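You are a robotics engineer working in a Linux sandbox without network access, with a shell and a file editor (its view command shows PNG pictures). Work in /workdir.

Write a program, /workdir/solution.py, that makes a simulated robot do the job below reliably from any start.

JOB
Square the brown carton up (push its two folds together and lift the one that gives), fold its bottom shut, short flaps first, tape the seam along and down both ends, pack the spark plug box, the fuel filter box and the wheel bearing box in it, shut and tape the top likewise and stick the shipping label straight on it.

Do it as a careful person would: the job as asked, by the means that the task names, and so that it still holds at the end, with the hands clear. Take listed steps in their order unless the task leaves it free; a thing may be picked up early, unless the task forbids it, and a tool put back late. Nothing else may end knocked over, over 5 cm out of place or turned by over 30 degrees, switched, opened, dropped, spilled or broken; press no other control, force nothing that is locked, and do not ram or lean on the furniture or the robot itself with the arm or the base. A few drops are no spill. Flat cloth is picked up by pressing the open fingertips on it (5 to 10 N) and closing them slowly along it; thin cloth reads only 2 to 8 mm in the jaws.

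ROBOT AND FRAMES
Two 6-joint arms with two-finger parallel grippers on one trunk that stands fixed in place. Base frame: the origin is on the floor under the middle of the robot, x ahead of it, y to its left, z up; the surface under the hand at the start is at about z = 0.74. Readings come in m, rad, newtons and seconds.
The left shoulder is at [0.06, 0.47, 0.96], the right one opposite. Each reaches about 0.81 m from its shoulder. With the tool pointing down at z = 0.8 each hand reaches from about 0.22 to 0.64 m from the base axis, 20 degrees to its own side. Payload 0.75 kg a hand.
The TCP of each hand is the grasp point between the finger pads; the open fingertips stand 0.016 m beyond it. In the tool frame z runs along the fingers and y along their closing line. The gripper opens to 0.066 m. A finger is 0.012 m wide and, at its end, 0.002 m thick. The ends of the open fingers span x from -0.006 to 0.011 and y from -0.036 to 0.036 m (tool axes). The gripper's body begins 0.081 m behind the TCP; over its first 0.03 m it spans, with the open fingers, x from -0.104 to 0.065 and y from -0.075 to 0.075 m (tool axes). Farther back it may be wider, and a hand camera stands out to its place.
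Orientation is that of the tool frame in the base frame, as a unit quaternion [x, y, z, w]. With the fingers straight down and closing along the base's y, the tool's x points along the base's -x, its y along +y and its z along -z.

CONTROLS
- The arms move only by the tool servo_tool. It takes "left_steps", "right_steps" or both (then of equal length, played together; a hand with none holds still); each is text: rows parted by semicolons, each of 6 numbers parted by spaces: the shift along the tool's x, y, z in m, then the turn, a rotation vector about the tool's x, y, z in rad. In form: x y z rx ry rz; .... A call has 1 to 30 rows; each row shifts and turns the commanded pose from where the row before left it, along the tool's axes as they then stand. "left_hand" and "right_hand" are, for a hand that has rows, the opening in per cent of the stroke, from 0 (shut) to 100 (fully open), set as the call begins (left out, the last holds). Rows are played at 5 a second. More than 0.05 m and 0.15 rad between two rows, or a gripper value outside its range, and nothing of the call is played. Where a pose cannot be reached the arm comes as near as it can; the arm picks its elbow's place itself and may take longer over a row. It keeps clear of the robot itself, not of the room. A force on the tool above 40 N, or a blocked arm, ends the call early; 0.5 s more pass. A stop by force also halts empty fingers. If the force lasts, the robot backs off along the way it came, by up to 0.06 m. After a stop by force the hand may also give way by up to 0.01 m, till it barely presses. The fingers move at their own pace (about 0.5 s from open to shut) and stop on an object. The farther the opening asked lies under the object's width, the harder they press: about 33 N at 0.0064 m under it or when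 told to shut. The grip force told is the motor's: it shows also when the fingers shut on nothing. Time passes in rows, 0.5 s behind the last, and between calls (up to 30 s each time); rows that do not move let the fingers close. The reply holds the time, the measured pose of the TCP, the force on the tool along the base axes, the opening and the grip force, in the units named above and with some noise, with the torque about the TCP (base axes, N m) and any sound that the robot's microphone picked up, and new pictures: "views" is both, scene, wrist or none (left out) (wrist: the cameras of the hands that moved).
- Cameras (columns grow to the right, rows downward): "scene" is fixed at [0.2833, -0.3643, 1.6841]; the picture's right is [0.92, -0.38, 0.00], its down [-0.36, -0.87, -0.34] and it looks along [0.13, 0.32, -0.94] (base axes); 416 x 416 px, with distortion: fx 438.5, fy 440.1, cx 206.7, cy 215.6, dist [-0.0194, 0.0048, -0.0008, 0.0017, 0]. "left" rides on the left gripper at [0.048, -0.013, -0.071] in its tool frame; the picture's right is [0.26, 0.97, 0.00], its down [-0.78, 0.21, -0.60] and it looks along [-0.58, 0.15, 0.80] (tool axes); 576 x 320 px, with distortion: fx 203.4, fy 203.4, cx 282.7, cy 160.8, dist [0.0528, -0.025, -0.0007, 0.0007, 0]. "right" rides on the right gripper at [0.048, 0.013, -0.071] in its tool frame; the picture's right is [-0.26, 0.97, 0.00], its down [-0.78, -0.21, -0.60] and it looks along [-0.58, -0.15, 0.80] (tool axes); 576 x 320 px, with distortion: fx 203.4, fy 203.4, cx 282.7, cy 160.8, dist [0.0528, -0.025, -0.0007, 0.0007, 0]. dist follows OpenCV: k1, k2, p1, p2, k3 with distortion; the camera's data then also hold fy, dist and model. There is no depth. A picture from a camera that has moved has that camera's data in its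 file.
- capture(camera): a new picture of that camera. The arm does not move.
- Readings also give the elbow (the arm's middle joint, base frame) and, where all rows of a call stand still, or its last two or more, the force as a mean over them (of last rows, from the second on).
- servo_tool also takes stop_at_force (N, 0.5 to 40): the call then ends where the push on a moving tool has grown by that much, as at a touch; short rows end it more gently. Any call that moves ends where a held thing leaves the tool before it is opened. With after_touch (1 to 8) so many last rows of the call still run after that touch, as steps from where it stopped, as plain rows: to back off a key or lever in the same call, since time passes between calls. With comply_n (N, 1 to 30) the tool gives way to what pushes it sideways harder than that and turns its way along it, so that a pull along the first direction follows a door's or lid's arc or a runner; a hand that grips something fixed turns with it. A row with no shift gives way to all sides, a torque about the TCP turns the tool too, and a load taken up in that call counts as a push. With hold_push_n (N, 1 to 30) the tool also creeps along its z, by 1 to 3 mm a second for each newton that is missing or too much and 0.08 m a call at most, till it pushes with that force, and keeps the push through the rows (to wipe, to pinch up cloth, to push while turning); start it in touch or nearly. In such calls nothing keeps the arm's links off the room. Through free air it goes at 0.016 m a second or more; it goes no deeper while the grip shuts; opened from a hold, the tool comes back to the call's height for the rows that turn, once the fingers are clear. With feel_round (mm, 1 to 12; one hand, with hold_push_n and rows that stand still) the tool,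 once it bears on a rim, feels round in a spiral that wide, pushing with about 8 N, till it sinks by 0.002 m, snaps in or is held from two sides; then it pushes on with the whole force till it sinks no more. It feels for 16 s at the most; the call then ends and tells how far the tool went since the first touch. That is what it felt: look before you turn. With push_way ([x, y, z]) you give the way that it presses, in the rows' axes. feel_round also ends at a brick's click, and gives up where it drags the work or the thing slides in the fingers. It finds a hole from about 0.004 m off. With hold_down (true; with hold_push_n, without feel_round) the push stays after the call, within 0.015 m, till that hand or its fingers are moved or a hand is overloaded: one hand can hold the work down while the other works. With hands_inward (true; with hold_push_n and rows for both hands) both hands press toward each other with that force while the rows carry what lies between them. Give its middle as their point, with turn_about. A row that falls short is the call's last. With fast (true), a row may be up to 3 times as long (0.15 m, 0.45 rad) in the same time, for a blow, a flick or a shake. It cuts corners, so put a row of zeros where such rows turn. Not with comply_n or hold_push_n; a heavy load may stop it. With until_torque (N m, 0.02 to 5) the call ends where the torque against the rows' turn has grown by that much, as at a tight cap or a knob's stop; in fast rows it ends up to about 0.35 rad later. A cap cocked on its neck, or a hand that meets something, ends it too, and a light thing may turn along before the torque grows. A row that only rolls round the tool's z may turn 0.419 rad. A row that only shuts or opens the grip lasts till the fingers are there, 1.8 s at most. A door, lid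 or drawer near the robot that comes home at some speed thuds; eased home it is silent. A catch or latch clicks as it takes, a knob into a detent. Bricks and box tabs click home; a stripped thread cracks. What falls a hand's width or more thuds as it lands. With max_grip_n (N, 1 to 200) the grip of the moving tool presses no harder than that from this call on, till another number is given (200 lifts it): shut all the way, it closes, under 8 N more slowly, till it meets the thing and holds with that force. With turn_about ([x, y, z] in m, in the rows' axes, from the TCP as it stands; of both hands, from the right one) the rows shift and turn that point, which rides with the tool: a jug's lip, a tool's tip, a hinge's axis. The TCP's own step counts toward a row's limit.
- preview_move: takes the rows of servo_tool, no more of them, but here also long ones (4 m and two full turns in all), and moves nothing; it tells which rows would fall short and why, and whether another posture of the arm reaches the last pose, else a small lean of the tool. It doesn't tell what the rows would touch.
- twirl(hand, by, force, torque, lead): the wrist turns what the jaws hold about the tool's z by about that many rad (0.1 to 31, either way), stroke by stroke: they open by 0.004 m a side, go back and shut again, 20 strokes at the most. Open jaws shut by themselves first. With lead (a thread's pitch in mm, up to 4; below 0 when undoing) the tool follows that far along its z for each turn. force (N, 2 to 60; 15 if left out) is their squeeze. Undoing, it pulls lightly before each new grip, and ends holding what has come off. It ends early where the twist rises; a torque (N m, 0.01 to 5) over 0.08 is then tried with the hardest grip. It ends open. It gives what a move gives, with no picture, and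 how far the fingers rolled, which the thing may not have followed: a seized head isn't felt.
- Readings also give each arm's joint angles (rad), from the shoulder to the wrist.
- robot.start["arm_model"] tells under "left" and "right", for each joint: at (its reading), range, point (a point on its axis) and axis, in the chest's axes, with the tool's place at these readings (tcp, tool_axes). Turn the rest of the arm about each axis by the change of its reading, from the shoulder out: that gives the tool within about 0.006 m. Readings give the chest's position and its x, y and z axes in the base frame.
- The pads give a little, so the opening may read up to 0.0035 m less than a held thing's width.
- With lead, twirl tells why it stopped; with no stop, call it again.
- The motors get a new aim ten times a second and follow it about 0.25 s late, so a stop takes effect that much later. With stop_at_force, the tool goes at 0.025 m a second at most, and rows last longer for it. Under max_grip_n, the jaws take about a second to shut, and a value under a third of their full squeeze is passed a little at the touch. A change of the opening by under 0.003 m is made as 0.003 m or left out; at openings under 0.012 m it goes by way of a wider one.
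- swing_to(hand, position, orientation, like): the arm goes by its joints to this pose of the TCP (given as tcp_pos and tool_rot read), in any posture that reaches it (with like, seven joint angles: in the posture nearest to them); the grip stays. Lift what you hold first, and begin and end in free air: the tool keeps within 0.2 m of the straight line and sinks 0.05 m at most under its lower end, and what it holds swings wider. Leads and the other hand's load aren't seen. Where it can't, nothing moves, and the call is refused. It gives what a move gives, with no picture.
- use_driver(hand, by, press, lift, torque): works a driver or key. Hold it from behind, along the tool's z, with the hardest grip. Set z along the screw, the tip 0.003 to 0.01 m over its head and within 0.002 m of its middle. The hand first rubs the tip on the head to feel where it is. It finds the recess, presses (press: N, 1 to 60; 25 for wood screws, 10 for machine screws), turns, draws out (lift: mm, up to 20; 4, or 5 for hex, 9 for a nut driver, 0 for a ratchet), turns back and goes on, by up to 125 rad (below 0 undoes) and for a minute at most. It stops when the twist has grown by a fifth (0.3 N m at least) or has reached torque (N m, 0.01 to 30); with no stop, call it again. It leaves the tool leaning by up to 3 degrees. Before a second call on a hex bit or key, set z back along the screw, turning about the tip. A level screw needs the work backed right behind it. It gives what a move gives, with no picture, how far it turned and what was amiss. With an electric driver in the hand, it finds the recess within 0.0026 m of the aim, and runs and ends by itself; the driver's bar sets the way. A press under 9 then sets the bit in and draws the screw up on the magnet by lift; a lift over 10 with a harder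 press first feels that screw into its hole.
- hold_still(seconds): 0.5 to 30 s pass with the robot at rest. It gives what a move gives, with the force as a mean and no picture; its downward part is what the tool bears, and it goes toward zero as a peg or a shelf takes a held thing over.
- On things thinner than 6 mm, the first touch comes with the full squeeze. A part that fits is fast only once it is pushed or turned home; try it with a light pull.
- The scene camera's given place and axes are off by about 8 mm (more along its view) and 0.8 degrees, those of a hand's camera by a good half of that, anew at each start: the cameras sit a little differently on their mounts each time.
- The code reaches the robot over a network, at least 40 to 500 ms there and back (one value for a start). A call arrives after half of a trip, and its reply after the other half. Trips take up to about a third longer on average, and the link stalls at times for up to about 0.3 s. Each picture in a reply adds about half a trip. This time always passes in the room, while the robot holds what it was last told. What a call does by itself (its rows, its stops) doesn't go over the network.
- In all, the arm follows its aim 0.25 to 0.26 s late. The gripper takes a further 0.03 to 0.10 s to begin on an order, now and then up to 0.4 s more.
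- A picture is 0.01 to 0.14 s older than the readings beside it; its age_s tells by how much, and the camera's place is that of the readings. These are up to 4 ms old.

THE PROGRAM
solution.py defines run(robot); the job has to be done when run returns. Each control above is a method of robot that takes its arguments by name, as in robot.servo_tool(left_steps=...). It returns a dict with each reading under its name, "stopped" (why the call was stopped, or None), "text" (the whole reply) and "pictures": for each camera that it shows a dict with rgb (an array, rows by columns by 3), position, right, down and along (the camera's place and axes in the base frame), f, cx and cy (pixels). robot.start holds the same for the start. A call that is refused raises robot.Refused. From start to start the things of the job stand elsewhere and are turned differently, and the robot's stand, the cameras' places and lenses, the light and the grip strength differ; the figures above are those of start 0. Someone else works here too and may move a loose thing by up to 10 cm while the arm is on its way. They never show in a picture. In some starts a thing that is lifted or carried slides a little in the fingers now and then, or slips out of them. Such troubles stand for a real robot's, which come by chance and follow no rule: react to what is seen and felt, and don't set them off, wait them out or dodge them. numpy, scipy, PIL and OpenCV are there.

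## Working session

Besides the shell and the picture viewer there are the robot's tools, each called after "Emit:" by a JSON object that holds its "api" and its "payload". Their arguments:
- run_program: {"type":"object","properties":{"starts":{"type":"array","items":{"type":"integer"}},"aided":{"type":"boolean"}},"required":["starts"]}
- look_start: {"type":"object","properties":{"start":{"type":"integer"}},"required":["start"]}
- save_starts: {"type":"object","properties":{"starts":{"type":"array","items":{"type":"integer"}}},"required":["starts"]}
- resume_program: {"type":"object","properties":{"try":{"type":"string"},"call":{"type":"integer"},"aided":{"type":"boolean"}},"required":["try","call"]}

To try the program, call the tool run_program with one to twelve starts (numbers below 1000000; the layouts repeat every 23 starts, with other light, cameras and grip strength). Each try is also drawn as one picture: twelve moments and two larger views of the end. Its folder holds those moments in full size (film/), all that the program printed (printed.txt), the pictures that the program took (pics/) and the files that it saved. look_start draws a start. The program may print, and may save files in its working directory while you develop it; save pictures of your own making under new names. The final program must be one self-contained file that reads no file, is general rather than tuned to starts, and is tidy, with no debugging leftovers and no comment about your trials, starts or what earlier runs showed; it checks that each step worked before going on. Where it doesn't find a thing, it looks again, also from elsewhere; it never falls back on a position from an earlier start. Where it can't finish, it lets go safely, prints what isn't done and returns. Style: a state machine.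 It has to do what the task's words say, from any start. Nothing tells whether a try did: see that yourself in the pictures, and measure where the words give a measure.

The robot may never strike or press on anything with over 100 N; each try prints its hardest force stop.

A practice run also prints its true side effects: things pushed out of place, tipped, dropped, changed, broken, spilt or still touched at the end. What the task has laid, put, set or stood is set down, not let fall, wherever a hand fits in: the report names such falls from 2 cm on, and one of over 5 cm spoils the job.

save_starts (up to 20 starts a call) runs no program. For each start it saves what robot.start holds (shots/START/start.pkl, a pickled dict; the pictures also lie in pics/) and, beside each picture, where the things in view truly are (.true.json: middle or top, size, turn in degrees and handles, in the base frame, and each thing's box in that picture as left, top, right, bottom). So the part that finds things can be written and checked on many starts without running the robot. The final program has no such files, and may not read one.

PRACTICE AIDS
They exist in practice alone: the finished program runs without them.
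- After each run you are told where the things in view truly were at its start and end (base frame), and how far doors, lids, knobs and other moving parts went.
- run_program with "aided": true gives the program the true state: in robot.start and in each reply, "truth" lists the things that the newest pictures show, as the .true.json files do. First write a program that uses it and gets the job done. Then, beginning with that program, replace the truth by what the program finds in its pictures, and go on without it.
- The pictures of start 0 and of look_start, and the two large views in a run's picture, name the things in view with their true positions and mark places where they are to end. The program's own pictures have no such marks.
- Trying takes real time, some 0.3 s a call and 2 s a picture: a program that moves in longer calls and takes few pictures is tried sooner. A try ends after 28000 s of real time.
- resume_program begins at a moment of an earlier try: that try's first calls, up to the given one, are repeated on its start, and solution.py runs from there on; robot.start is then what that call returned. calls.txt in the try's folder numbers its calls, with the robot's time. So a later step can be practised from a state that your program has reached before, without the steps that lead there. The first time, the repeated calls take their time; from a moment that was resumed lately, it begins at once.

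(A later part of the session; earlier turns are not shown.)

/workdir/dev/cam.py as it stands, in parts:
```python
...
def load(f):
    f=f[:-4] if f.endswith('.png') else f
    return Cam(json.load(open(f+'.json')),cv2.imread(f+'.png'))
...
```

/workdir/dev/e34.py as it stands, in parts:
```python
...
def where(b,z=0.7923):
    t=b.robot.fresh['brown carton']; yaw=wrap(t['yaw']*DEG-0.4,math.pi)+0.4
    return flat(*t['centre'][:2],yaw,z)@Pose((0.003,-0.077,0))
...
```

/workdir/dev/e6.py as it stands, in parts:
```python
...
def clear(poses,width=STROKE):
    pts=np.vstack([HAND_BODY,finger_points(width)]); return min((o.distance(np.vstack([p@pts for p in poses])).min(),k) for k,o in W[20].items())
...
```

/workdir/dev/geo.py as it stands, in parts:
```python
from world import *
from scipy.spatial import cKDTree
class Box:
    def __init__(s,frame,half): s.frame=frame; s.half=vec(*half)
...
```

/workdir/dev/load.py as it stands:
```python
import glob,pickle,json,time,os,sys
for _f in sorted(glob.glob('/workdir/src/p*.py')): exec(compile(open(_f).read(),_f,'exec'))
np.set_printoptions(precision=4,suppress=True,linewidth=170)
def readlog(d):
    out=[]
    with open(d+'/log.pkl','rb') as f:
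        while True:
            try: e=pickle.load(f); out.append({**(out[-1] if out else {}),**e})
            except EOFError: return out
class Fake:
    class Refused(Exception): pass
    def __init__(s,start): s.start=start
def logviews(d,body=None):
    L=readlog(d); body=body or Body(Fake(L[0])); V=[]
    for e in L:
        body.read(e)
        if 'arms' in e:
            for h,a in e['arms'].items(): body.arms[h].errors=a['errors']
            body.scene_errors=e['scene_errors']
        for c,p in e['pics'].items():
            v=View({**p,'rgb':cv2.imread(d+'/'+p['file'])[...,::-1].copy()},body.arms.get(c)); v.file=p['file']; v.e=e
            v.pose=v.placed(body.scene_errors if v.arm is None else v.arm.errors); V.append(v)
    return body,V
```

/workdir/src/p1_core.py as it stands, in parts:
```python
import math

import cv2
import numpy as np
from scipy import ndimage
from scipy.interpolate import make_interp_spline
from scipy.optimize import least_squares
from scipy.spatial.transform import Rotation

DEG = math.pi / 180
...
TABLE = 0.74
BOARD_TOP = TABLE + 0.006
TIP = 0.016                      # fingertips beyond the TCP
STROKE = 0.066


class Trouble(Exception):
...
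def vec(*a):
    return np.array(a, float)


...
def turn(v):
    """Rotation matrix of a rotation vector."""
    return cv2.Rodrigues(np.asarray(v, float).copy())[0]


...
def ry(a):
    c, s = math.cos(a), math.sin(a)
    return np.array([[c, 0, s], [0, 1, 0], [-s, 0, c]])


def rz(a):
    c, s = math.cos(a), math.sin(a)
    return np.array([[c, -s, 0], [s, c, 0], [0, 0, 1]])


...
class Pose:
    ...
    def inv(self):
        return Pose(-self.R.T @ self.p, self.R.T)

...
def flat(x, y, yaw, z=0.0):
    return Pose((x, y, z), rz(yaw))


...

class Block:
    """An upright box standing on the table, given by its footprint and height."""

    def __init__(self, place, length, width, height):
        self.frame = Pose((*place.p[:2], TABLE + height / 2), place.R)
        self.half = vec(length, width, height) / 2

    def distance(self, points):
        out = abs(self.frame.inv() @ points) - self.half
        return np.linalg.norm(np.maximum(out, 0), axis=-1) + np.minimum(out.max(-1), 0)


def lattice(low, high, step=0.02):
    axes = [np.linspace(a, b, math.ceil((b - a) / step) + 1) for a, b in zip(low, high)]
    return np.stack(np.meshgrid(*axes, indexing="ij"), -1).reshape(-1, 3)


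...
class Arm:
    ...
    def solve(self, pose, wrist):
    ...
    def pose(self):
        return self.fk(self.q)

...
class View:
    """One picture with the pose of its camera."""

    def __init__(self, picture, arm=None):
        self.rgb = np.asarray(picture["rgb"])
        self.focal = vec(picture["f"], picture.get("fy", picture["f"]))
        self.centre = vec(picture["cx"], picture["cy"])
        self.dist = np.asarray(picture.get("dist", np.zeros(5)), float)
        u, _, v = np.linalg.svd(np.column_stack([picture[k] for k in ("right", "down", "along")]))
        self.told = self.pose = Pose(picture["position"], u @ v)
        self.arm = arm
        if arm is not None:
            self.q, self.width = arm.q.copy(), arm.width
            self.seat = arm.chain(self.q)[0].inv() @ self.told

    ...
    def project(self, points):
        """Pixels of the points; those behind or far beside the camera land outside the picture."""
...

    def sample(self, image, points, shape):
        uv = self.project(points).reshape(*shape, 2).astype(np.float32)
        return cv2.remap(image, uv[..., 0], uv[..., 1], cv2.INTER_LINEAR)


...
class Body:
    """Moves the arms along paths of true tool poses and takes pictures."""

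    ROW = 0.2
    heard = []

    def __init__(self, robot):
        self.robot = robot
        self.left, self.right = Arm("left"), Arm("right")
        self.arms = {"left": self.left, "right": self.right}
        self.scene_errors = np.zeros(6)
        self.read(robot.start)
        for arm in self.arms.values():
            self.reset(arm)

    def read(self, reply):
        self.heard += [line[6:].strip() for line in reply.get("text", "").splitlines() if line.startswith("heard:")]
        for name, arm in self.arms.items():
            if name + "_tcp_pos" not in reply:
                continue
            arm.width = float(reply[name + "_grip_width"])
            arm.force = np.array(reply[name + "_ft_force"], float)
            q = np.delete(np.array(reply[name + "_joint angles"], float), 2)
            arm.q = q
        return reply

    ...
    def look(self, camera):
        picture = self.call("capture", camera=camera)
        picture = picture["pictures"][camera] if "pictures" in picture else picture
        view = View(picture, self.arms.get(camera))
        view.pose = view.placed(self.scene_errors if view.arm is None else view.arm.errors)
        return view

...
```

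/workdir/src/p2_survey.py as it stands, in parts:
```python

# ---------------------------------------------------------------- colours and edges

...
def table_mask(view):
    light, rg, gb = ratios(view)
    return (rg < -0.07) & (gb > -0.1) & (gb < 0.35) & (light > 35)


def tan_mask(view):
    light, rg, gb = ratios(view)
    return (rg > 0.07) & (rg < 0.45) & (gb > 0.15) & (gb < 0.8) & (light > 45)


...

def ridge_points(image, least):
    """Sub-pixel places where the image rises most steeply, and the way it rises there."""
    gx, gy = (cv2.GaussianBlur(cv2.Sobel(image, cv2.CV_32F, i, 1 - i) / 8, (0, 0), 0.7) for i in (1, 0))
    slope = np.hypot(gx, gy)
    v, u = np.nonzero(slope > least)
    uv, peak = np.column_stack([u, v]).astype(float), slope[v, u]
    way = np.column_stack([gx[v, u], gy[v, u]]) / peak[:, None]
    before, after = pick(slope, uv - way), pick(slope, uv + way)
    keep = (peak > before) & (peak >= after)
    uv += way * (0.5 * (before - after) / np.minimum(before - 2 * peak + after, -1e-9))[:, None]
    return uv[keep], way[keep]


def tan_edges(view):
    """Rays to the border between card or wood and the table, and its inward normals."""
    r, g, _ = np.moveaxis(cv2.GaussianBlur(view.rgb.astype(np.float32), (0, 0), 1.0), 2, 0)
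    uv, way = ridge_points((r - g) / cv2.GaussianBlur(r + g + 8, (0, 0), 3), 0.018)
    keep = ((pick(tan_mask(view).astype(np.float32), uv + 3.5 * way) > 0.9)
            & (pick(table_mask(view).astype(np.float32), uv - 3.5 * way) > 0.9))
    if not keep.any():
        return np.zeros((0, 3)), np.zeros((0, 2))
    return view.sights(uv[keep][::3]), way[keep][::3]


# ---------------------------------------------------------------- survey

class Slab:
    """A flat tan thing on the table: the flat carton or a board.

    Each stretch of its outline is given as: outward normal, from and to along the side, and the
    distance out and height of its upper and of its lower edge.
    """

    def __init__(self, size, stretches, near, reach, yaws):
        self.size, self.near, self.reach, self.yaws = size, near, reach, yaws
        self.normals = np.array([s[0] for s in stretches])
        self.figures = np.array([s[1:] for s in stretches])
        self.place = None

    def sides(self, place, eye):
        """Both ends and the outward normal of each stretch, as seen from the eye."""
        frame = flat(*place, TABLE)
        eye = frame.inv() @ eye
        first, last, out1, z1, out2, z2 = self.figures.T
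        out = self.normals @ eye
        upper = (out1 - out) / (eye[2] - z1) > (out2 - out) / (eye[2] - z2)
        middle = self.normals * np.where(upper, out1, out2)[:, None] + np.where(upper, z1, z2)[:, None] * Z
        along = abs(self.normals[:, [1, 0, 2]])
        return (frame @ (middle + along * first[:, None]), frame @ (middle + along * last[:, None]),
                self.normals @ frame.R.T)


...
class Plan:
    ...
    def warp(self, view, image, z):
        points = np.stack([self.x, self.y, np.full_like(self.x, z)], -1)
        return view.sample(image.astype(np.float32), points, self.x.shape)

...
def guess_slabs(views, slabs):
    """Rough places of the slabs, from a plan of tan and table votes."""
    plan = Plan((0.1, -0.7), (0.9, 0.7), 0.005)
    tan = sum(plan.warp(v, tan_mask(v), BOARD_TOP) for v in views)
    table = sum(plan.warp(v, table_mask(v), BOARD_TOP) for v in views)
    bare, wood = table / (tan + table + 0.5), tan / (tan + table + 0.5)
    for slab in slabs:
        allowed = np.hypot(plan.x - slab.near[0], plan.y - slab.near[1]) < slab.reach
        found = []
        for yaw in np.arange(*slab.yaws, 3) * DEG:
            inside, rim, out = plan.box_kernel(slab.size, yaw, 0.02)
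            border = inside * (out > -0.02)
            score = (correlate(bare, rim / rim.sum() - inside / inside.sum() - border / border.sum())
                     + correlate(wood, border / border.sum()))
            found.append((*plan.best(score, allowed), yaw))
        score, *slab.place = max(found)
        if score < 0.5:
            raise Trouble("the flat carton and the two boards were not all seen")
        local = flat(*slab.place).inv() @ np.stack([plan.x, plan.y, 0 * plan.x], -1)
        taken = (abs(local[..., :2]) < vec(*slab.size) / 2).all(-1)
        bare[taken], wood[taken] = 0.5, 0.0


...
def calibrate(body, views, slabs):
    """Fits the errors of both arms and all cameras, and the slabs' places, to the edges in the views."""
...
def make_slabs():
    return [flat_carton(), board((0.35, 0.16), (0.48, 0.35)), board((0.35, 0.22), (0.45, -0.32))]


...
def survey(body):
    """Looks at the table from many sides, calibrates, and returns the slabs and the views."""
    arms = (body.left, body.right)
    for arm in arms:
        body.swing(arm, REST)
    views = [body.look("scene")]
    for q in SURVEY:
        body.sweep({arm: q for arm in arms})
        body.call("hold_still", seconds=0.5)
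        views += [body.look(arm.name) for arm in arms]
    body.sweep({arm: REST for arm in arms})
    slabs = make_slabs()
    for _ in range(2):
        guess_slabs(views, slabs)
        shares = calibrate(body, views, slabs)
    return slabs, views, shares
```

View /workdir/v/a.png

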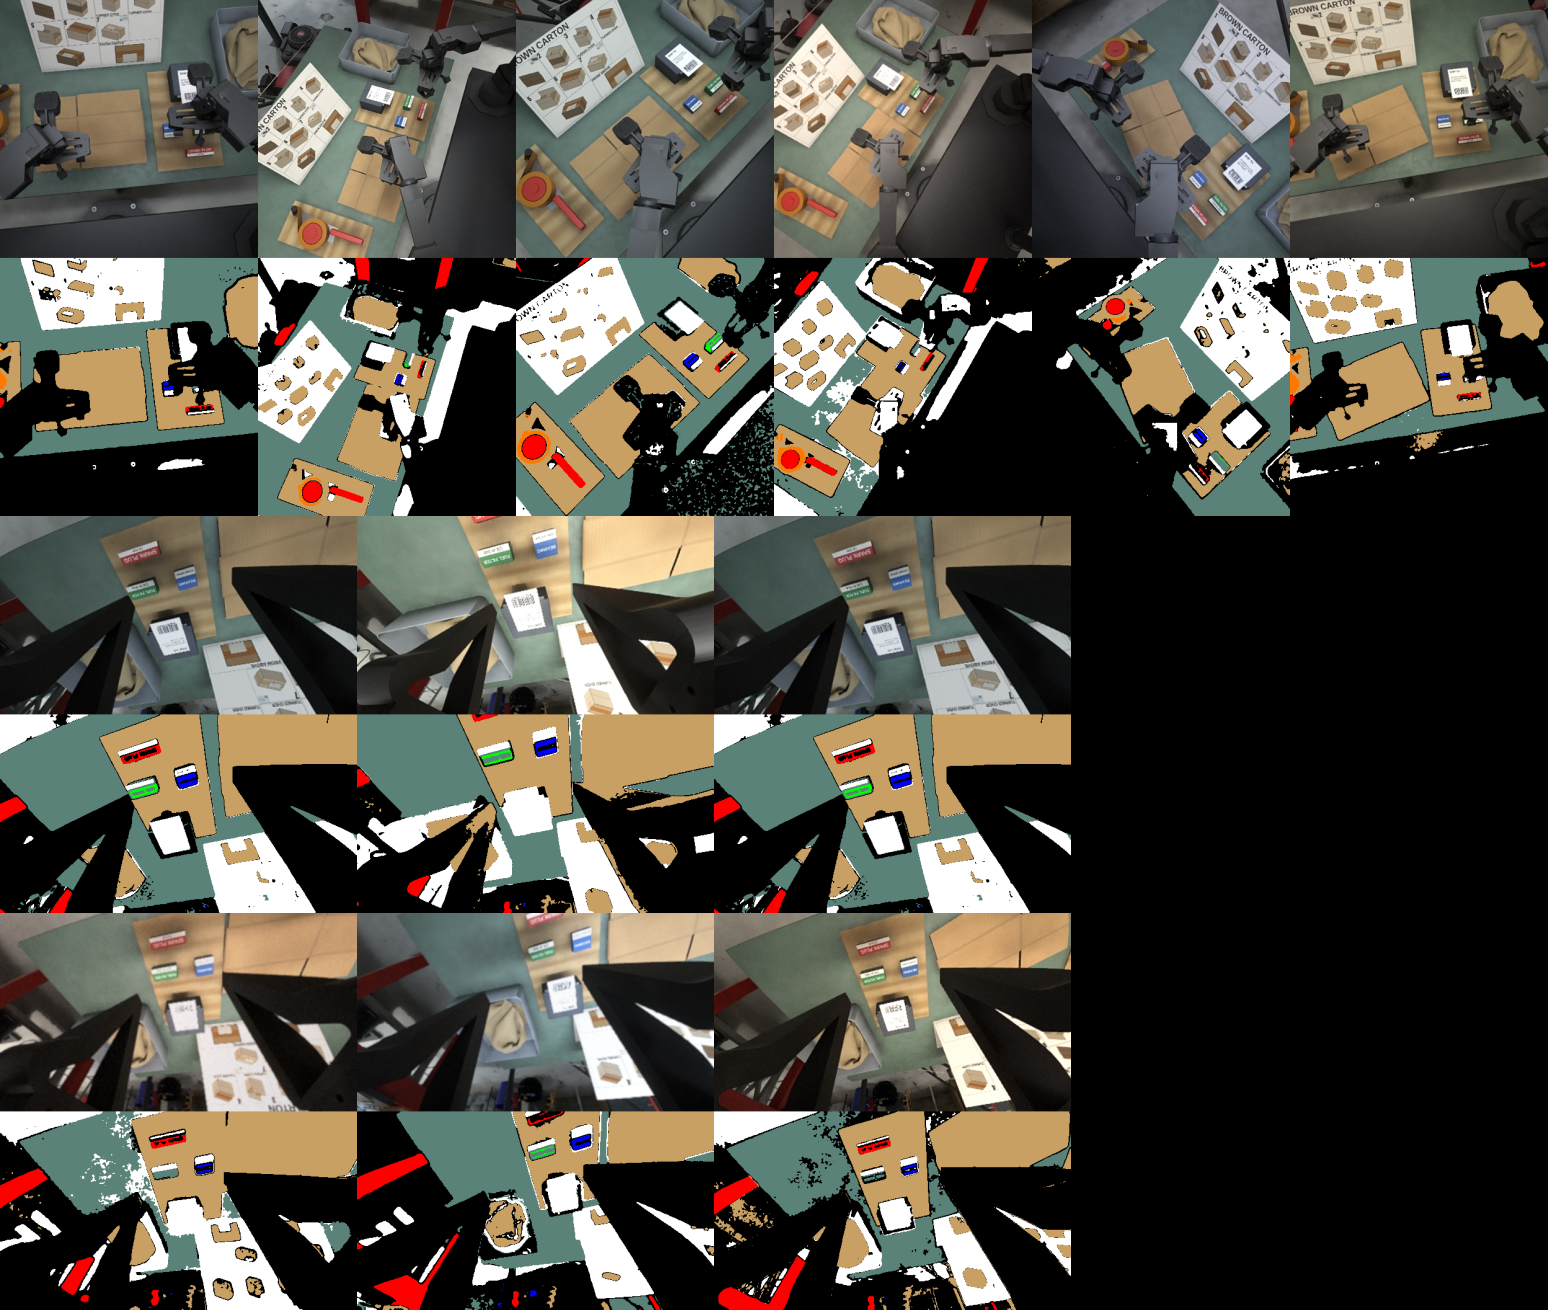

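```bash
cd /workdir && python3 - <<'E'
import re
s=open('src/p1_core.py').read()
# Block -> moved to the vision part as Solid
a=s.index('class Block:'); b=s.index('def lattice')
s=s[:a]+s[b:]
s=s.replace('''    def __init__(self, picture, arm=None):
        self.rgb = np.asarray(picture["rgb"])
''','''    def __init__(self, picture, arm=None, cast=(0, 0, 0)):
        self.rgb = np.asarray(picture["rgb"])
        self.cast = cast                  # of brightness, red against green and green against blue, as logarithms
''')
s=s.replace('''    def sample(self, image, points, shape):
        uv = self.project(points).reshape(*shape, 2).astype(np.float32)
        return cv2.remap(image, uv[..., 0], uv[..., 1], cv2.INTER_LINEAR)
''','''    def shows(self, uv, margin=3):
        return ((uv > margin) & (uv < vec(*self.rgb.shape[1::-1]) - margin)).all(-1)

    @cached_property
    def smooth(self):
        return cv2.GaussianBlur(self.rgb.astype(np.float32), (0, 0), 1.0) + 4

    @property
    def tints(self):
        """Logarithms of the brightness and of the ratios of red to green and of green to blue."""
        r, g, b = np.moveaxis(np.log(self.smooth), 2, 0)
        return np.stack([g, r - g, g - b], -1) - np.float32(self.cast)

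    @cached_property
    def colours(self):
        light, rg, gb = np.moveaxis(self.tints, 2, 0)
        tests = {RED: (rg > 0.45) & (rg > gb + 0.25), ORANGE: (rg > 0.15) & (gb > 0.75),
                 GREEN: (rg < -0.33) & (gb > 0.15), BLUE: (rg < -0.15) & (gb < -0.25),
                 TAN: (rg > 0.03) & (gb > 0.15), MAT: (rg < -0.075) & (abs(gb - 0.09) < 0.17) & (light > 3.8),
                 WHITE: (abs(rg) < 0.09) & (abs(gb) < 0.14) & (light > 4.85)}
        return (np.select(list(tests.values()), list(tests)) * (light > 3.4)).astype(np.uint8)

    @cached_property
    def slopes(self):
        """Slopes of the three colour channels, along the rows and down the columns."""
        return [cv2.Sobel(np.log(self.smooth + 30), cv2.CV_32F, i, 1 - i) / 8 for i in (1, 0)]


def pick(image, uv, how=cv2.INTER_LINEAR):
    """What the image holds at the pixels, which come as rows of pixels."""
    uv = uv.astype(np.float32)
    return cv2.remap(image, uv[..., 0], uv[..., 1], how)
''')
s=s.replace('import math\n','import math\nfrom functools import cached_property, lru_cache\n',1)
s=s.replace('from scipy import ndimage\n','').replace('from scipy.optimize import least_squares\n','')
s=s.replace('from scipy.spatial.transform','from scipy.spatial import cKDTree\nfrom scipy.spatial.transform')
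s=s.replace('''STROKE = 0.066
''','''STROKE = 0.066
UNCLEAR, MAT, TAN, RED, GREEN, BLUE, ORANGE, WHITE = range(8)      # colours; MAT is that of the table
''')
s=s.replace('''    ROW = 0.2
    heard = []
''','''    ROW = 0.2
''')
s=s.replace('''        self.scene_errors = np.zeros(6)
''','''        self.scene_errors = np.zeros(6)
        self.casts = {camera: np.zeros(3) for camera in ("scene", "left", "right")}
        self.heard = []
''')
s=s.replace('''        self.heard += [line[6:].strip() for line in reply.get("text", "").splitlines() if line.startswith("heard:")]
''','''        for line in reply.get("text", "").splitlines():
            if line.startswith("heard:"):
                self.heard += [sound.strip() for sound in line[6:].split(",")]
''')
s=s.replace("view = View(picture, self.arms.get(camera))","view = View(picture, self.arms.get(camera), self.casts[camera])")
open('src/p1_core.py','w').write(s)

s=open('src/p2_survey.py').read()
a=s.index('# ---------------------------------------------------------------- colours and edges'); b=s.index('def ridge_points')
s=s[:a]+'''# ---------------------------------------------------------------- survey

def balance(views):
    """Sets the colour cast of one camera by the green of the table."""
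    tints = []
    for view in views:
        uv = view.project(lattice((0.3, -0.5, TABLE), (0.66, 0.5, TABLE), 0.01))
        tints += [pick(view.tints, uv[None])[0][view.shows(uv)]]
    tints = np.vstack(tints)
    tints = tints[(tints[:, 0] > 4.1) & (tints[:, 1] < -0.02)]
    green = np.median(tints[tints[:, 1] < np.percentile(tints[:, 1], 70)], axis=0)
    views[0].cast += np.clip(green - (4.75, -0.16, 0.07), (-0.5, -0.1, -0.12), (0.5, 0.1, 0.12))


'''+s[b:]
s=s.replace("before, after = pick(slope, uv - way), pick(slope, uv + way)","before, after = pick(slope, np.stack([uv - way, uv + way], 1)).T")
s=s.replace('''    v, u = np.nonzero(slope > least)
''','''    v, u = np.nonzero(slope > max(least, np.percentile(slope, 85)))
''')
s=s.replace('''    r, g, _ = np.moveaxis(cv2.GaussianBlur(view.rgb.astype(np.float32), (0, 0), 1.0), 2, 0)
    uv, way = ridge_points((r - g) / cv2.GaussianBlur(r + g + 8, (0, 0), 3), 0.018)
    keep = ((pick(tan_mask(view).astype(np.float32), uv + 3.5 * way) > 0.9)
            & (pick(table_mask(view).astype(np.float32), uv - 3.5 * way) > 0.9))
''','''    r, g, _ = np.moveaxis(view.smooth, 2, 0)
    uv, way = ridge_points((r - g) / cv2.GaussianBlur(r + g, (0, 0), 3), 0.015)
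    beside = uv[:, None] + way[:, None] * vec(3, 4, -3, -4)[:, None]
    keep = (pick(view.colours, beside, cv2.INTER_NEAREST) == (TAN, TAN, MAT, MAT)).all(1)
''')
s=s.replace('''# ---------------------------------------------------------------- survey

class Slab''','class Slab')
s=s.replace("return view.sample(image.astype(np.float32), points, self.x.shape)","return pick(image.astype(np.float32), view.project(points).reshape(*self.x.shape, 2))")
s=s.replace("tan_mask(v)","v.colours == TAN").replace("table_mask(v)","v.colours == MAT")
s=s.replace('''    slabs = make_slabs()
    for _ in range(2):''','''    for arm in (None, *arms):
        balance([view for view in views if view.arm is arm])
    slabs = make_slabs()
    for _ in range(2):''')
open('src/p2_survey.py','w').write(s)
s=open('dev/load.py').read()
s=s.replace("            body.scene_errors=e['scene_errors']\n","            body.scene_errors=e['scene_errors']\n")
s=s.replace("body.arms.get(c)); v.file","body.arms.get(c),body.casts[c]); v.file")
open('dev/load.py','w').write(s)
E
cat > src/p3_sight.py <<'E'


# ---------------------------------------------------------------- models of things, and finding them in pictures

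@lru_cache
def prism(sides):
    """Normals of the faces of a unit prism about z, and its edges: both ends and both faces."""
    angles = np.arange(sides) * 2 * math.pi / sides
    normals = np.vstack([[rz(a) @ X for a in angles], Z, -Z])
    corners = [rz(a) @ vec(1, math.tan(math.pi / sides), 0) for a in angles]
    edges = [edge for i, c in enumerate(corners) for edge in (
        (c - Z, c + Z, i, (i + 1) % sides), (corners[i - 1] + Z, c + Z, i, sides), (corners[i - 1] - Z, c - Z, i, sides + 1))]
    return (normals, *(np.array(column) for column in zip(*edges)))


class Solid:
    """A box, or a cylinder about its z, and the colours that it shows, the main one first."""

    def __init__(self, frame, half, colours=(), sides=4):
        self.frame, self.half, self.colours, self.sides = frame, np.asarray(half, float), colours, sides

    def placed(self, pose):
        return Solid(pose @ self.frame, self.half, self.colours, self.sides)

    def distance(self, points):
        local = abs(self.frame.inv() @ points)
        if self.sides > 4:
            local[..., 0], local[..., 1] = np.hypot(local[..., 0], local[..., 1]), 0
        out = local - self.half
        return np.linalg.norm(np.maximum(out, 0), axis=-1) + np.minimum(out.max(-1), 0)

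    def points(self, step):
        """Points all over the solid."""
        half = self.half * (0.7, 0.7, 1) if self.sides > 4 else self.half
        return self.frame @ lattice(-half, half, step)

    def hides(self, eye, points):
        normals = prism(self.sides)[0]
        start, end = ((self.frame.inv() @ p) / self.half @ normals.T for p in (eye, points))
        with np.errstate(divide="ignore", invalid="ignore"):
            reach = (1 - start) / (end - start)
        enters, leaves = np.where(end < start, reach, 0).max(1), np.where(end >= start, reach, 1).min(1)
        return (leaves - np.maximum(enters, 0)) * np.linalg.norm(points - eye, axis=1) > 0.0015

    def contour(self, eye, step):
        """Points of the outline as seen from the eye, and the way it runs there, in the solid's frame."""
        normals, start, end, first, second = prism(self.sides)
        facing = normals @ ((self.frame.inv() @ eye) / self.half) > 1
        rim = facing[first] != facing[second]
        start, run = start[rim] * self.half, (end - start)[rim] * self.half
        length = np.linalg.norm(run, axis=1)
        counts = np.round(length / step).astype(int)
        which = np.repeat(np.arange(len(run)), counts)
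        shares = (np.arange(len(which)) - (counts.cumsum() - counts)[which] + 0.5) / counts[which]
        return start[which] + run[which] * shares[:, None], (run / length[:, None])[which]


class Thing:
    """Something on the table or in a hand: solids in a frame that may be found anew."""

    def __init__(self, name, parts, pose=None, step=0.005):
        self.name, self.fixed, self.pose, self.step = name, parts, pose or Pose(), step
        self.shape = np.zeros(0)
        self.holder = self.hold = None        # the arm that carries it, and its pose in the tool frame

    def parts(self, shape):
        return self.fixed

    def moved(self, change, axes):
        """Pose and shape after a shift and turn along the axes and a change of the shape."""
        return (Pose(self.pose.p + axes @ change[:3], turn(axes @ change[3:6]) @ self.pose.R), self.shape + change[6:])

    def built(self, pose, shape):
        return [part.placed(pose) for part in self.parts(shape)]

    @property
    def solids(self):
        return self.built(self.pose, self.shape)


class Outline:
    """Points on the visible outlines of solids in one view, with the edges that lie near each."""

    def __init__(self, view, solids, screens, step, reach, only=None):
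        eye = view.pose.p
        chosen = [i for i, solid in enumerate(solids) if solid.colours and only in (None, i)]
        rims = [solids[i].contour(eye, step) for i in chosen]
        self.view, self.owner = view, np.repeat(chosen, [len(rim[0]) for rim in rims])
        self.local, runs = (np.vstack(part) for part in zip(*rims))
        points = self.points(solids)
        uv = view.project(points)
        along = view.project(self.points(solids, 0.001 * runs)) - uv
        seen = view.shows(uv) & (np.linalg.norm(along, axis=1) > 0.1)
        for solid in solids + screens:
            seen[seen] = ~solid.hides(eye, points[seen])
        inward = view.project(self.points(solids, -0.01 * self.local))[seen] - uv[seen]
        self.owner, self.local, self.uv, along = self.owner[seen], self.local[seen], uv[seen], along[seen]
        along /= np.linalg.norm(along, axis=1, keepdims=True)
        self.out = along[:, ::-1] * (1, -1)
        self.out *= -np.sign((self.out * inward).sum(1))[:, None]
        self.places = self.weights = np.zeros((0, 1))
        self.clear = np.zeros(0, bool)
        if seen.any():
            self.search(solids, along, reach)

    def points(self, solids, shift=0.0):
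        turns, places = (np.array([getattr(s.frame, part) for s in solids])[self.owner] for part in "Rp")
        return np.einsum("nij,nj->ni", turns, self.local + shift) + places

    def search(self, solids, along, reach):
        steps = np.arange(-reach - 3, reach + 4)
        line = self.uv[:, None] + self.out[:, None] * steps[:, None]
        slopes = np.stack([pick(image, line) for image in self.view.slopes], -1)
        across, lengthwise = (np.linalg.norm(np.einsum("nscd,nd->nsc", slopes, way), axis=2) for way in (self.out, along))
        before, peak, after = across[:, 2:-4], across[:, 3:-3], across[:, 4:-2]
        colours = pick(self.view.colours, line, cv2.INTER_NEAREST)
        own = np.array([np.isin(np.arange(8), solid.colours) for solid in solids])[self.owner[:, None], colours]
        strength = np.clip((peak - 2 * lengthwise[:, 3:-3] - 0.01) / 0.05, 0, 1) * (peak > before) * (peak >= after)
        self.weights = (strength * own[:, :-6] * np.where(own[:, 6:], 0.5, 1.0)
                        * np.where(colours[:, 6:] == UNCLEAR, 0.3, 1.0))
        self.places = steps[3:-3] + 0.5 * (before - after) / np.minimum(before - 2 * peak + after, -1e-9) * (strength > 0)
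        self.clear = (colours[:, [reach, reach + 6]] != UNCLEAR).all(1)

    def pull(self, blur):
        """How surely each point has an edge within about so many pixels, and how far out that lies."""
        odds = self.weights * np.exp(-0.5 * (self.places / blur) ** 2)
        total = odds.sum(1)
        return total / (total + 0.2), (odds * self.places).sum(1) / (total + 1e-9)


def refine(thing, views, screens, spread, axes=np.eye(3), blurs=(6, 5, 4, 3, 2.5, 2, 1.5, 1.5, 1.2)):
    """Fits a thing's outline to the edges in the views; spread tells how far each figure may be off.

    Returns the share of the outline that has an edge, and the number of its points in clear view.
    """
    spread = np.r_[spread, np.zeros(6 + len(thing.shape) - len(spread))]
    free, change = np.nonzero(spread)[0], np.zeros(len(spread))
    for blur in blurs:
        solids = thing.built(*thing.moved(change, axes))
        varied = [thing.built(*thing.moved(change + 1e-4 * np.eye(len(spread))[i], axes)) for i in free]
        H, g = np.diag(spread[free] ** -2.0), -change[free] / spread[free] ** 2
        found = count = 0
        for view in views:
            line = Outline(view, solids, screens, thing.step, math.ceil(2.5 * blur))
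            if not len(line.uv):
                continue
            sure, offset = line.pull(blur)
            J = np.column_stack([((view.project(line.points(s)) - line.uv) * line.out).sum(1) for s in varied]) / 1e-4
            H += J.T @ (J * sure[:, None]) * 0.1 / blur
            g += J.T @ (sure * offset) * 0.1 / blur
            found, count = found + (sure[line.clear] > 0.4).sum(), count + line.clear.sum()
        change[free] += np.linalg.solve(H, g) * (1.5 if blur > 2 else 1.0)
    thing.pose, thing.shape = thing.moved(change, axes)
    return found / max(count, 1), count


def votes(solids, views, step, poses):
    """For each pose, how well the colours in the views agree with the solids standing there: -1 to 1."""
    turns, places = np.array([pose.R for pose in poses]), np.array([pose.p for pose in poses])
    total, count = np.zeros(len(poses)), 0
    for solid in solids:
        if not solid.colours:
            continue
        worth = np.float32([0, -1, -1, -0.3, -0.3, -0.3, -0.3, -0.3])
        worth[list(solid.colours[1:])], worth[solid.colours[0]] = 0.1, 1
        inner = Solid(solid.frame, np.maximum(solid.half - 0.003, 0), sides=solid.sides).points(step)
        points = np.einsum("pij,nj->pni", turns, inner) + places[:, None]
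        for view in views:
            total += worth[pick(view.colours, view.project(points).reshape(len(poses), -1, 2), cv2.INTER_NEAREST)].sum(1)
            count += len(inner)
    return total / count


def seek(thing, views, reach, swing):
    """Puts a thing where its colours are, within a reach and a turn about the upright from where it was."""
    rng = np.random.default_rng(0)
    parts, span = thing.parts(thing.shape), vec(reach, reach, swing)
    trials = rng.uniform(-span, span, (2500, 3))
    for blur in (0.12, 0.06, 0.03, 0.0):
        poses = [Pose(thing.pose.p + (x, y, 0), rz(yaw) @ thing.pose.R) for x, y, yaw in trials]
        best = np.argsort(-votes(parts, views, 5 * thing.step, poses))[:15]
        trials = np.vstack([trials[best], np.repeat(trials[best], 25, 0) + rng.normal(0, blur * span, (375, 3))])
    thing.pose = poses[best[0]]
E
cat > src/p4_things.py <<'E'


# ---------------------------------------------------------------- the things of the job

CARD = (TAN, ORANGE, WHITE)
END, SIDE, SHEET = 0.1115, 0.077, 0.00175        # middles of the carton's end and side walls; half the card's thickness
SHORT_HINGE, LONG_HINGE, FLAP = 0.0465, 0.0505, 0.075
LID = LONG_HINGE + SHEET                         # outer face of the shut long flaps
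NEAR, FAR, LEFT, RIGHT = range(1, 5)             # where the upper flaps' angles stand in the carton's shape


class Carton(Thing):
    """The squared carton: x runs along the seam, z toward the end that is being worked on.

    Its shape is the shear, then the inward angles of the four upper and of the four lower flaps.
    """

    def __init__(self, pose):
        super().__init__("carton", None, pose, 0.008)
        self.shape = np.zeros(9)

    def parts(self, shape):
        shear = shape[0]
        across = SIDE * (rz(shear) @ Y)
        walls = ((-END * X, math.pi + shear, SIDE, SHORT_HINGE), (END * X, shear, SIDE, SHORT_HINGE),
                 (across, math.pi / 2, END, LONG_HINGE), (-across, -math.pi / 2, END, LONG_HINGE))
        walls = [(Pose(middle, rz(yaw)), width, hinge) for middle, yaw, width, hinge in walls]
        parts = [Solid(wall, (SHEET, width + SHEET, hinge), CARD) for wall, width, hinge in walls]
        for up, angles in ((1, shape[1:5]), (-1, shape[5:])):
            for (wall, width, hinge), angle in zip(walls, angles):
                frame = wall @ Pose(up * hinge * Z, ry(-up * angle)) @ Pose(up * FLAP / 2 * Z)
                parts.append(Solid(frame, (SHEET, width - 0.0045, FLAP / 2), CARD))
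        return parts


def make_flat_carton(place):
    parts = [Solid(Pose(0.0045 * Z), (LONG_HINGE, 0.185, 0.004), CARD), Solid(Pose(0.0045 * Z), (0.1245, 0.182, 0.004), CARD)]
    return Thing("flat carton", parts, flat(*place, TABLE), 0.012)


def make_box(name, size, colours):
    return Thing(name, [Solid(Pose(), vec(*size) / 2, colours)], Pose((0, 0, BOARD_TOP + size[2] / 2)), 0.003)


def make_gun():
    """The tape gun: its frame lies in the roller, x away from the handle, y toward the roll, z along the roller."""
    parts = [Solid(Pose((-0.23, 0.033, 0)), (0.065, 0.0105, 0.018), (RED,)),
             Solid(Pose((-0.106, 0.06, 0)), (0.036, 0.036, 0.0245), (RED,), 24),
             Solid(Pose((-0.106, 0.06, 0)), (0.053, 0.053, 0.024), (ORANGE,), 24),
             Solid(Pose(), (0.012, 0.012, 0.027), sides=12),
             Solid(Pose((-0.08, 0.03, -0.027)), (0.09, 0.03, 0.002))]
    return Thing("tape gun", parts, Pose((0, 0, BOARD_TOP + 0.029)), 0.005)


def make_label():
    return Thing("label", [Solid(Pose(), (0.057, 0.038, 0.0002), (WHITE,))], Pose((0, 0, BOARD_TOP + 0.075)), 0.005)
E
cat > dev/show.py <<'E'
from load import *
def draw(v,things,screens=(),scale=1,reach=3):
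    im=cv2.resize(v.rgb[...,::-1],None,fx=scale,fy=scale,interpolation=cv2.INTER_CUBIC).copy()
    for t in things:
        o=Outline(v,t.solids,list(screens),t.step,reach)
        if not len(o.uv): continue
        s,_=o.pull(1.2)
        for uv,k,c in zip(o.uv,s,o.clear): cv2.circle(im,tuple(((uv+0.5)*scale-0.5).round().astype(int)),1 if scale>1.4 else 0,(0,255,0) if k>0.4 else (255,0,255) if c else (255,255,0),-1)
    return im
def sheet(ims,cols,out='/workdir/v/a.png'):
    h=max(i.shape[0] for i in ims); w=max(i.shape[1] for i in ims); ims=[np.pad(i,((0,h-i.shape[0]),(0,w-i.shape[1]),(0,0))) for i in ims]
    ims+=[0*ims[0]]*(-len(ims)%cols); cv2.imwrite(out,np.vstack([np.hstack(ims[i:i+cols]) for i in range(0,len(ims),cols)]))
def around(v,im,p,scale,r=110):
    c=(v.project(p)[0]*scale).astype(int); c=np.clip(c,r,np.array(im.shape[1::-1])-r); return im[c[1]-r:c[1]+r,c[0]-r:c[0]+r]
E
cat > dev/t34.py <<'E'
from show import *
for d in sys.argv[1:]:
    body,V=logviews('/workdir/runs/'+d); T={t['name']:t for v in V for t in v.e.get('truth') or []}
    V=[v for v in V if 0<v.e['n']<45]
    for a in body.arms.values(): a.errors=np.zeros(18)
    for arm in (None,body.left,body.right): balance([v for v in V if v.arm is arm])
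    print(body.casts); t0=time.time(); slabs=make_slabs()
    for v in V: v.pose=v.placed(np.zeros(6 if v.arm is None else 18))
    for _ in range(2): guess_slabs(V,slabs); sh=calibrate(body,V,slabs)
    print('%.1fs'%(time.time()-t0),[s.place for s in slabs],sh.sum(0))
    things=[make_box('spark plug box',(0.088,0.026,0.026),(RED,WHITE,UNCLEAR)),make_box('fuel filter box',(0.07,0.036,0.034),(GREEN,WHITE,UNCLEAR,MAT)),make_box('wheel bearing box',(0.048,0.048,0.024),(BLUE,WHITE,UNCLEAR)),make_label(),make_gun(),make_flat_carton(slabs[0].place)]
    ims=[]
    for t,s,n in zip(things,(2,2,2,2,1,0),('spark plug box','fuel filter box','wheel bearing box','shipping label','red tape gun','brown carton back wall')):
        t0=time.time(); t.pose.p[:2]=slabs[s].place[:2]; U=[v for v in V if v.shows(v.project(t.pose.p))[0]]
        if s: seek(t,U,0.2,math.pi if s==1 else math.pi/2)
        a=(t.pose.p.copy(),round(t.pose.yaw/DEG,1)); t1=time.time()
        q=refine(t,U,[],(0.01,0.01,0,0,0,0.1)); print(n,a,t.pose.p,round(t.pose.yaw/DEG,1),np.round(q,2),'votes %.2f'%votes(t.parts(0),U,5*t.step,[t.pose])[0],'| true',T[n]['centre'],T[n].get('yaw'),'%.1f %.1f s'%(t1-t0,time.time()-t1))
    for i in (0,2,4,9,10,11,12,19,20): ims.append(draw(V[i],things))
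    sheet(ims,3)
E
cd dev && python3 t34.py 007_start20 007_start21
```

```text
{'scene': array([0.2026, 0.0409, 0.0517]), 'left': array([0.3034, 0.0719, 0.0675]), 'right': array([0.4184, 0.0412, 0.0455])}
5.0s [array([0.4629, 0.0314, 0.0006]), array([0.478, 0.341, 0.004]), array([ 0.48  , -0.2929,  0.0034])] [5308 5898]
spark plug box (array([ 0.571 , -0.3276,  0.759 ]), -72.5) [ 0.5494 -0.3274  0.759 ] -88.4 [  0.05 119.  ] votes 0.07 | true [0.355, -0.325, 0.759] -90.0 0.4 0.2 s
fuel filter box (array([ 0.4307, -0.3464,  0.763 ]), -87.6) [ 0.43   -0.3478  0.763 ] -89.3 [  0.65 495.  ] votes 0.26 | true [0.43, -0.35, 0.763] -90.0 0.3 0.1 s
wheel bearing box (array([ 0.435 , -0.2379,  0.758 ]), 87.5) [ 0.4344 -0.238   0.758 ] 91.1 [  0.83 460.  ] votes 0.33 | true [0.435, -0.24, 0.758] -90.0 0.2 0.1 s
shipping label (array([ 0.5593, -0.3099,  0.821 ]), 2.8) [ 0.5596 -0.3116  0.821 ] 0.3 [  0.95 201.  ] votes 0.58 | true [0.56, -0.315, 0.821] -90.0 0.1 0.1 s
red tape gun (array([0.6221, 0.2937, 0.775 ]), 1.1) [0.6195 0.2912 0.775 ] 0.2 [   0.58 1057.  ] votes 0.20 | true [0.479, 0.34, 0.775] 0.0 0.3 0.2 s
brown carton back wall (array([0.4629, 0.0314, 0.74  ]), 0.0) [0.4629 0.0303 0.74  ] 0.3 [   0.68 1833.  ] votes 0.82 | true [0.465, -0.045, 0.751] None 0.0 0.2 s
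{'scene': array([0.0912, 0.0188, 0.0342]), 'left': array([0.4115, 0.0067, 0.0088]), 'right': array([0.3253, 0.0117, 0.0375])}
4.8s [array([ 0.4639,  0.0312, -0.004 ]), array([ 0.4807,  0.3405, -0.0024]), array([ 0.4791, -0.2933, -0.0032])] [5852 6690]
spark plug box (array([ 0.568 , -0.3336,  0.759 ]), -69.7) [ 0.5481 -0.3292  0.759 ] -87.4 [  0.2 177. ] votes 0.08 | true [0.355, -0.325, 0.759] -90.0 0.3 0.2 s
fuel filter box (array([ 0.4298, -0.3468,  0.763 ]), -87.6) [ 0.4288 -0.3482  0.763 ] -89.4 [  0.73 569.  ] votes 0.33 | true [0.43, -0.35, 0.763] -90.0 0.2 0.1 s
wheel bearing box (array([ 0.4337, -0.2392,  0.758 ]), 88.2) [ 0.434  -0.2382  0.758 ] 90.5 [  0.85 608.  ] votes 0.39 | true [0.435, -0.24, 0.758] -90.0 0.3 0.2 s
shipping label (array([ 0.5598, -0.3126,  0.821 ]), 2.4) [ 0.5585 -0.3128  0.821 ] -0.1 [  0.96 282.  ] votes 0.59 | true [0.56, -0.315, 0.821] -90.0 0.1 0.2 s
red tape gun (array([0.6317, 0.2919, 0.775 ]), 0.2) [0.6221 0.2899 0.775 ] -0.0 [   0.58 1189.  ] votes 0.18 | true [0.479, 0.34, 0.775] 0.0 0.5 0.3 s
brown carton back wall (array([0.4639, 0.0312, 0.74  ]), -0.2) [0.4642 0.0303 0.74  ] 0.1 [   0.69 1857.  ] votes 0.84 | true [0.465, -0.045, 0.751] None 0.0 0.2 s
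```

```bash
cd /workdir && python3 - <<'E'
s=open('src/p3_sight.py').read()
s=s.replace('def votes(solids, views, step, poses):','def votes(solids, views, step, poses, against=1.0):')
s=s.replace('''        worth = np.float32([0, -1, -1, -0.3, -0.3, -0.3, -0.3, -0.3])
        worth[list(solid.colours[1:])], worth[solid.colours[0]] = 0.1, 1
''','''        worth = np.float32([0, -1, -1, -0.3, -0.3, -0.3, -0.3, -0.3]) * against
        worth[list(solid.colours[1:])], worth[solid.colours[0]] = 0, 1
''')
s=s.replace('''    for blur in (0.12, 0.06, 0.03, 0.0):''','''    for against, blur in ((0, 0.15), (0.3, 0.08), (1, 0.04), (1, 0.02), (1, 0.0)):''')
s=s.replace("votes(parts, views, 5 * thing.step, poses))","votes(parts, views, 5 * thing.step, poses, against))")
open('src/p3_sight.py','w').write(s)
E
cd dev && python3 t34.py 007_start21 | cut -c1-200
```

```text
{'scene': array([0.0912, 0.0188, 0.0342]), 'left': array([0.4115, 0.0067, 0.0088]), 'right': array([0.3253, 0.0117, 0.0375])}
4.7s [array([ 0.4639,  0.0312, -0.004 ]), array([ 0.4807,  0.3405, -0.0024]), array([ 0.4791, -0.2933, -0.0032])] [5852 6690]
spark plug box (array([ 0.3548, -0.3225,  0.759 ]), 89.7) [ 0.3536 -0.3228  0.759 ] 90.4 [  0.7 454. ] votes 0.20 | true [0.355, -0.325, 0.759] -90.0 0.4 0.2 s
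fuel filter box (array([ 0.4301, -0.3473,  0.763 ]), -89.9) [ 0.4287 -0.3482  0.763 ] -89.5 [  0.74 569.  ] votes 0.26 | true [0.43, -0.35, 0.763] -90.0 0.3 0.1 s
wheel bearing box (array([ 0.4334, -0.238 ,  0.758 ]), 86.9) [ 0.434  -0.2382  0.758 ] 90.5 [  0.85 608.  ] votes 0.32 | true [0.435, -0.24, 0.758] -90.0 0.2 0.1 s
shipping label (array([ 0.557 , -0.3121,  0.821 ]), 0.8) [ 0.5585 -0.3128  0.821 ] -0.1 [  0.96 282.  ] votes 0.59 | true [0.56, -0.315, 0.821] -90.0 0.1 0.1 s
red tape gun (array([0.6316, 0.2895, 0.775 ]), -0.6) [0.6221 0.2899 0.775 ] -0.0 [   0.58 1190.  ] votes 0.18 | true [0.479, 0.34, 0.775] 0.0 0.4 0.2 s
brown carton back wall (array([0.4639, 0.0312, 0.74  ]), -0.2) [0.4642 0.0303 0.74  ] 0.1 [   0.69 1857.  ] votes 0.84 | true [0.465, -0.045, 0.751] None 0.0 0.2 s
```

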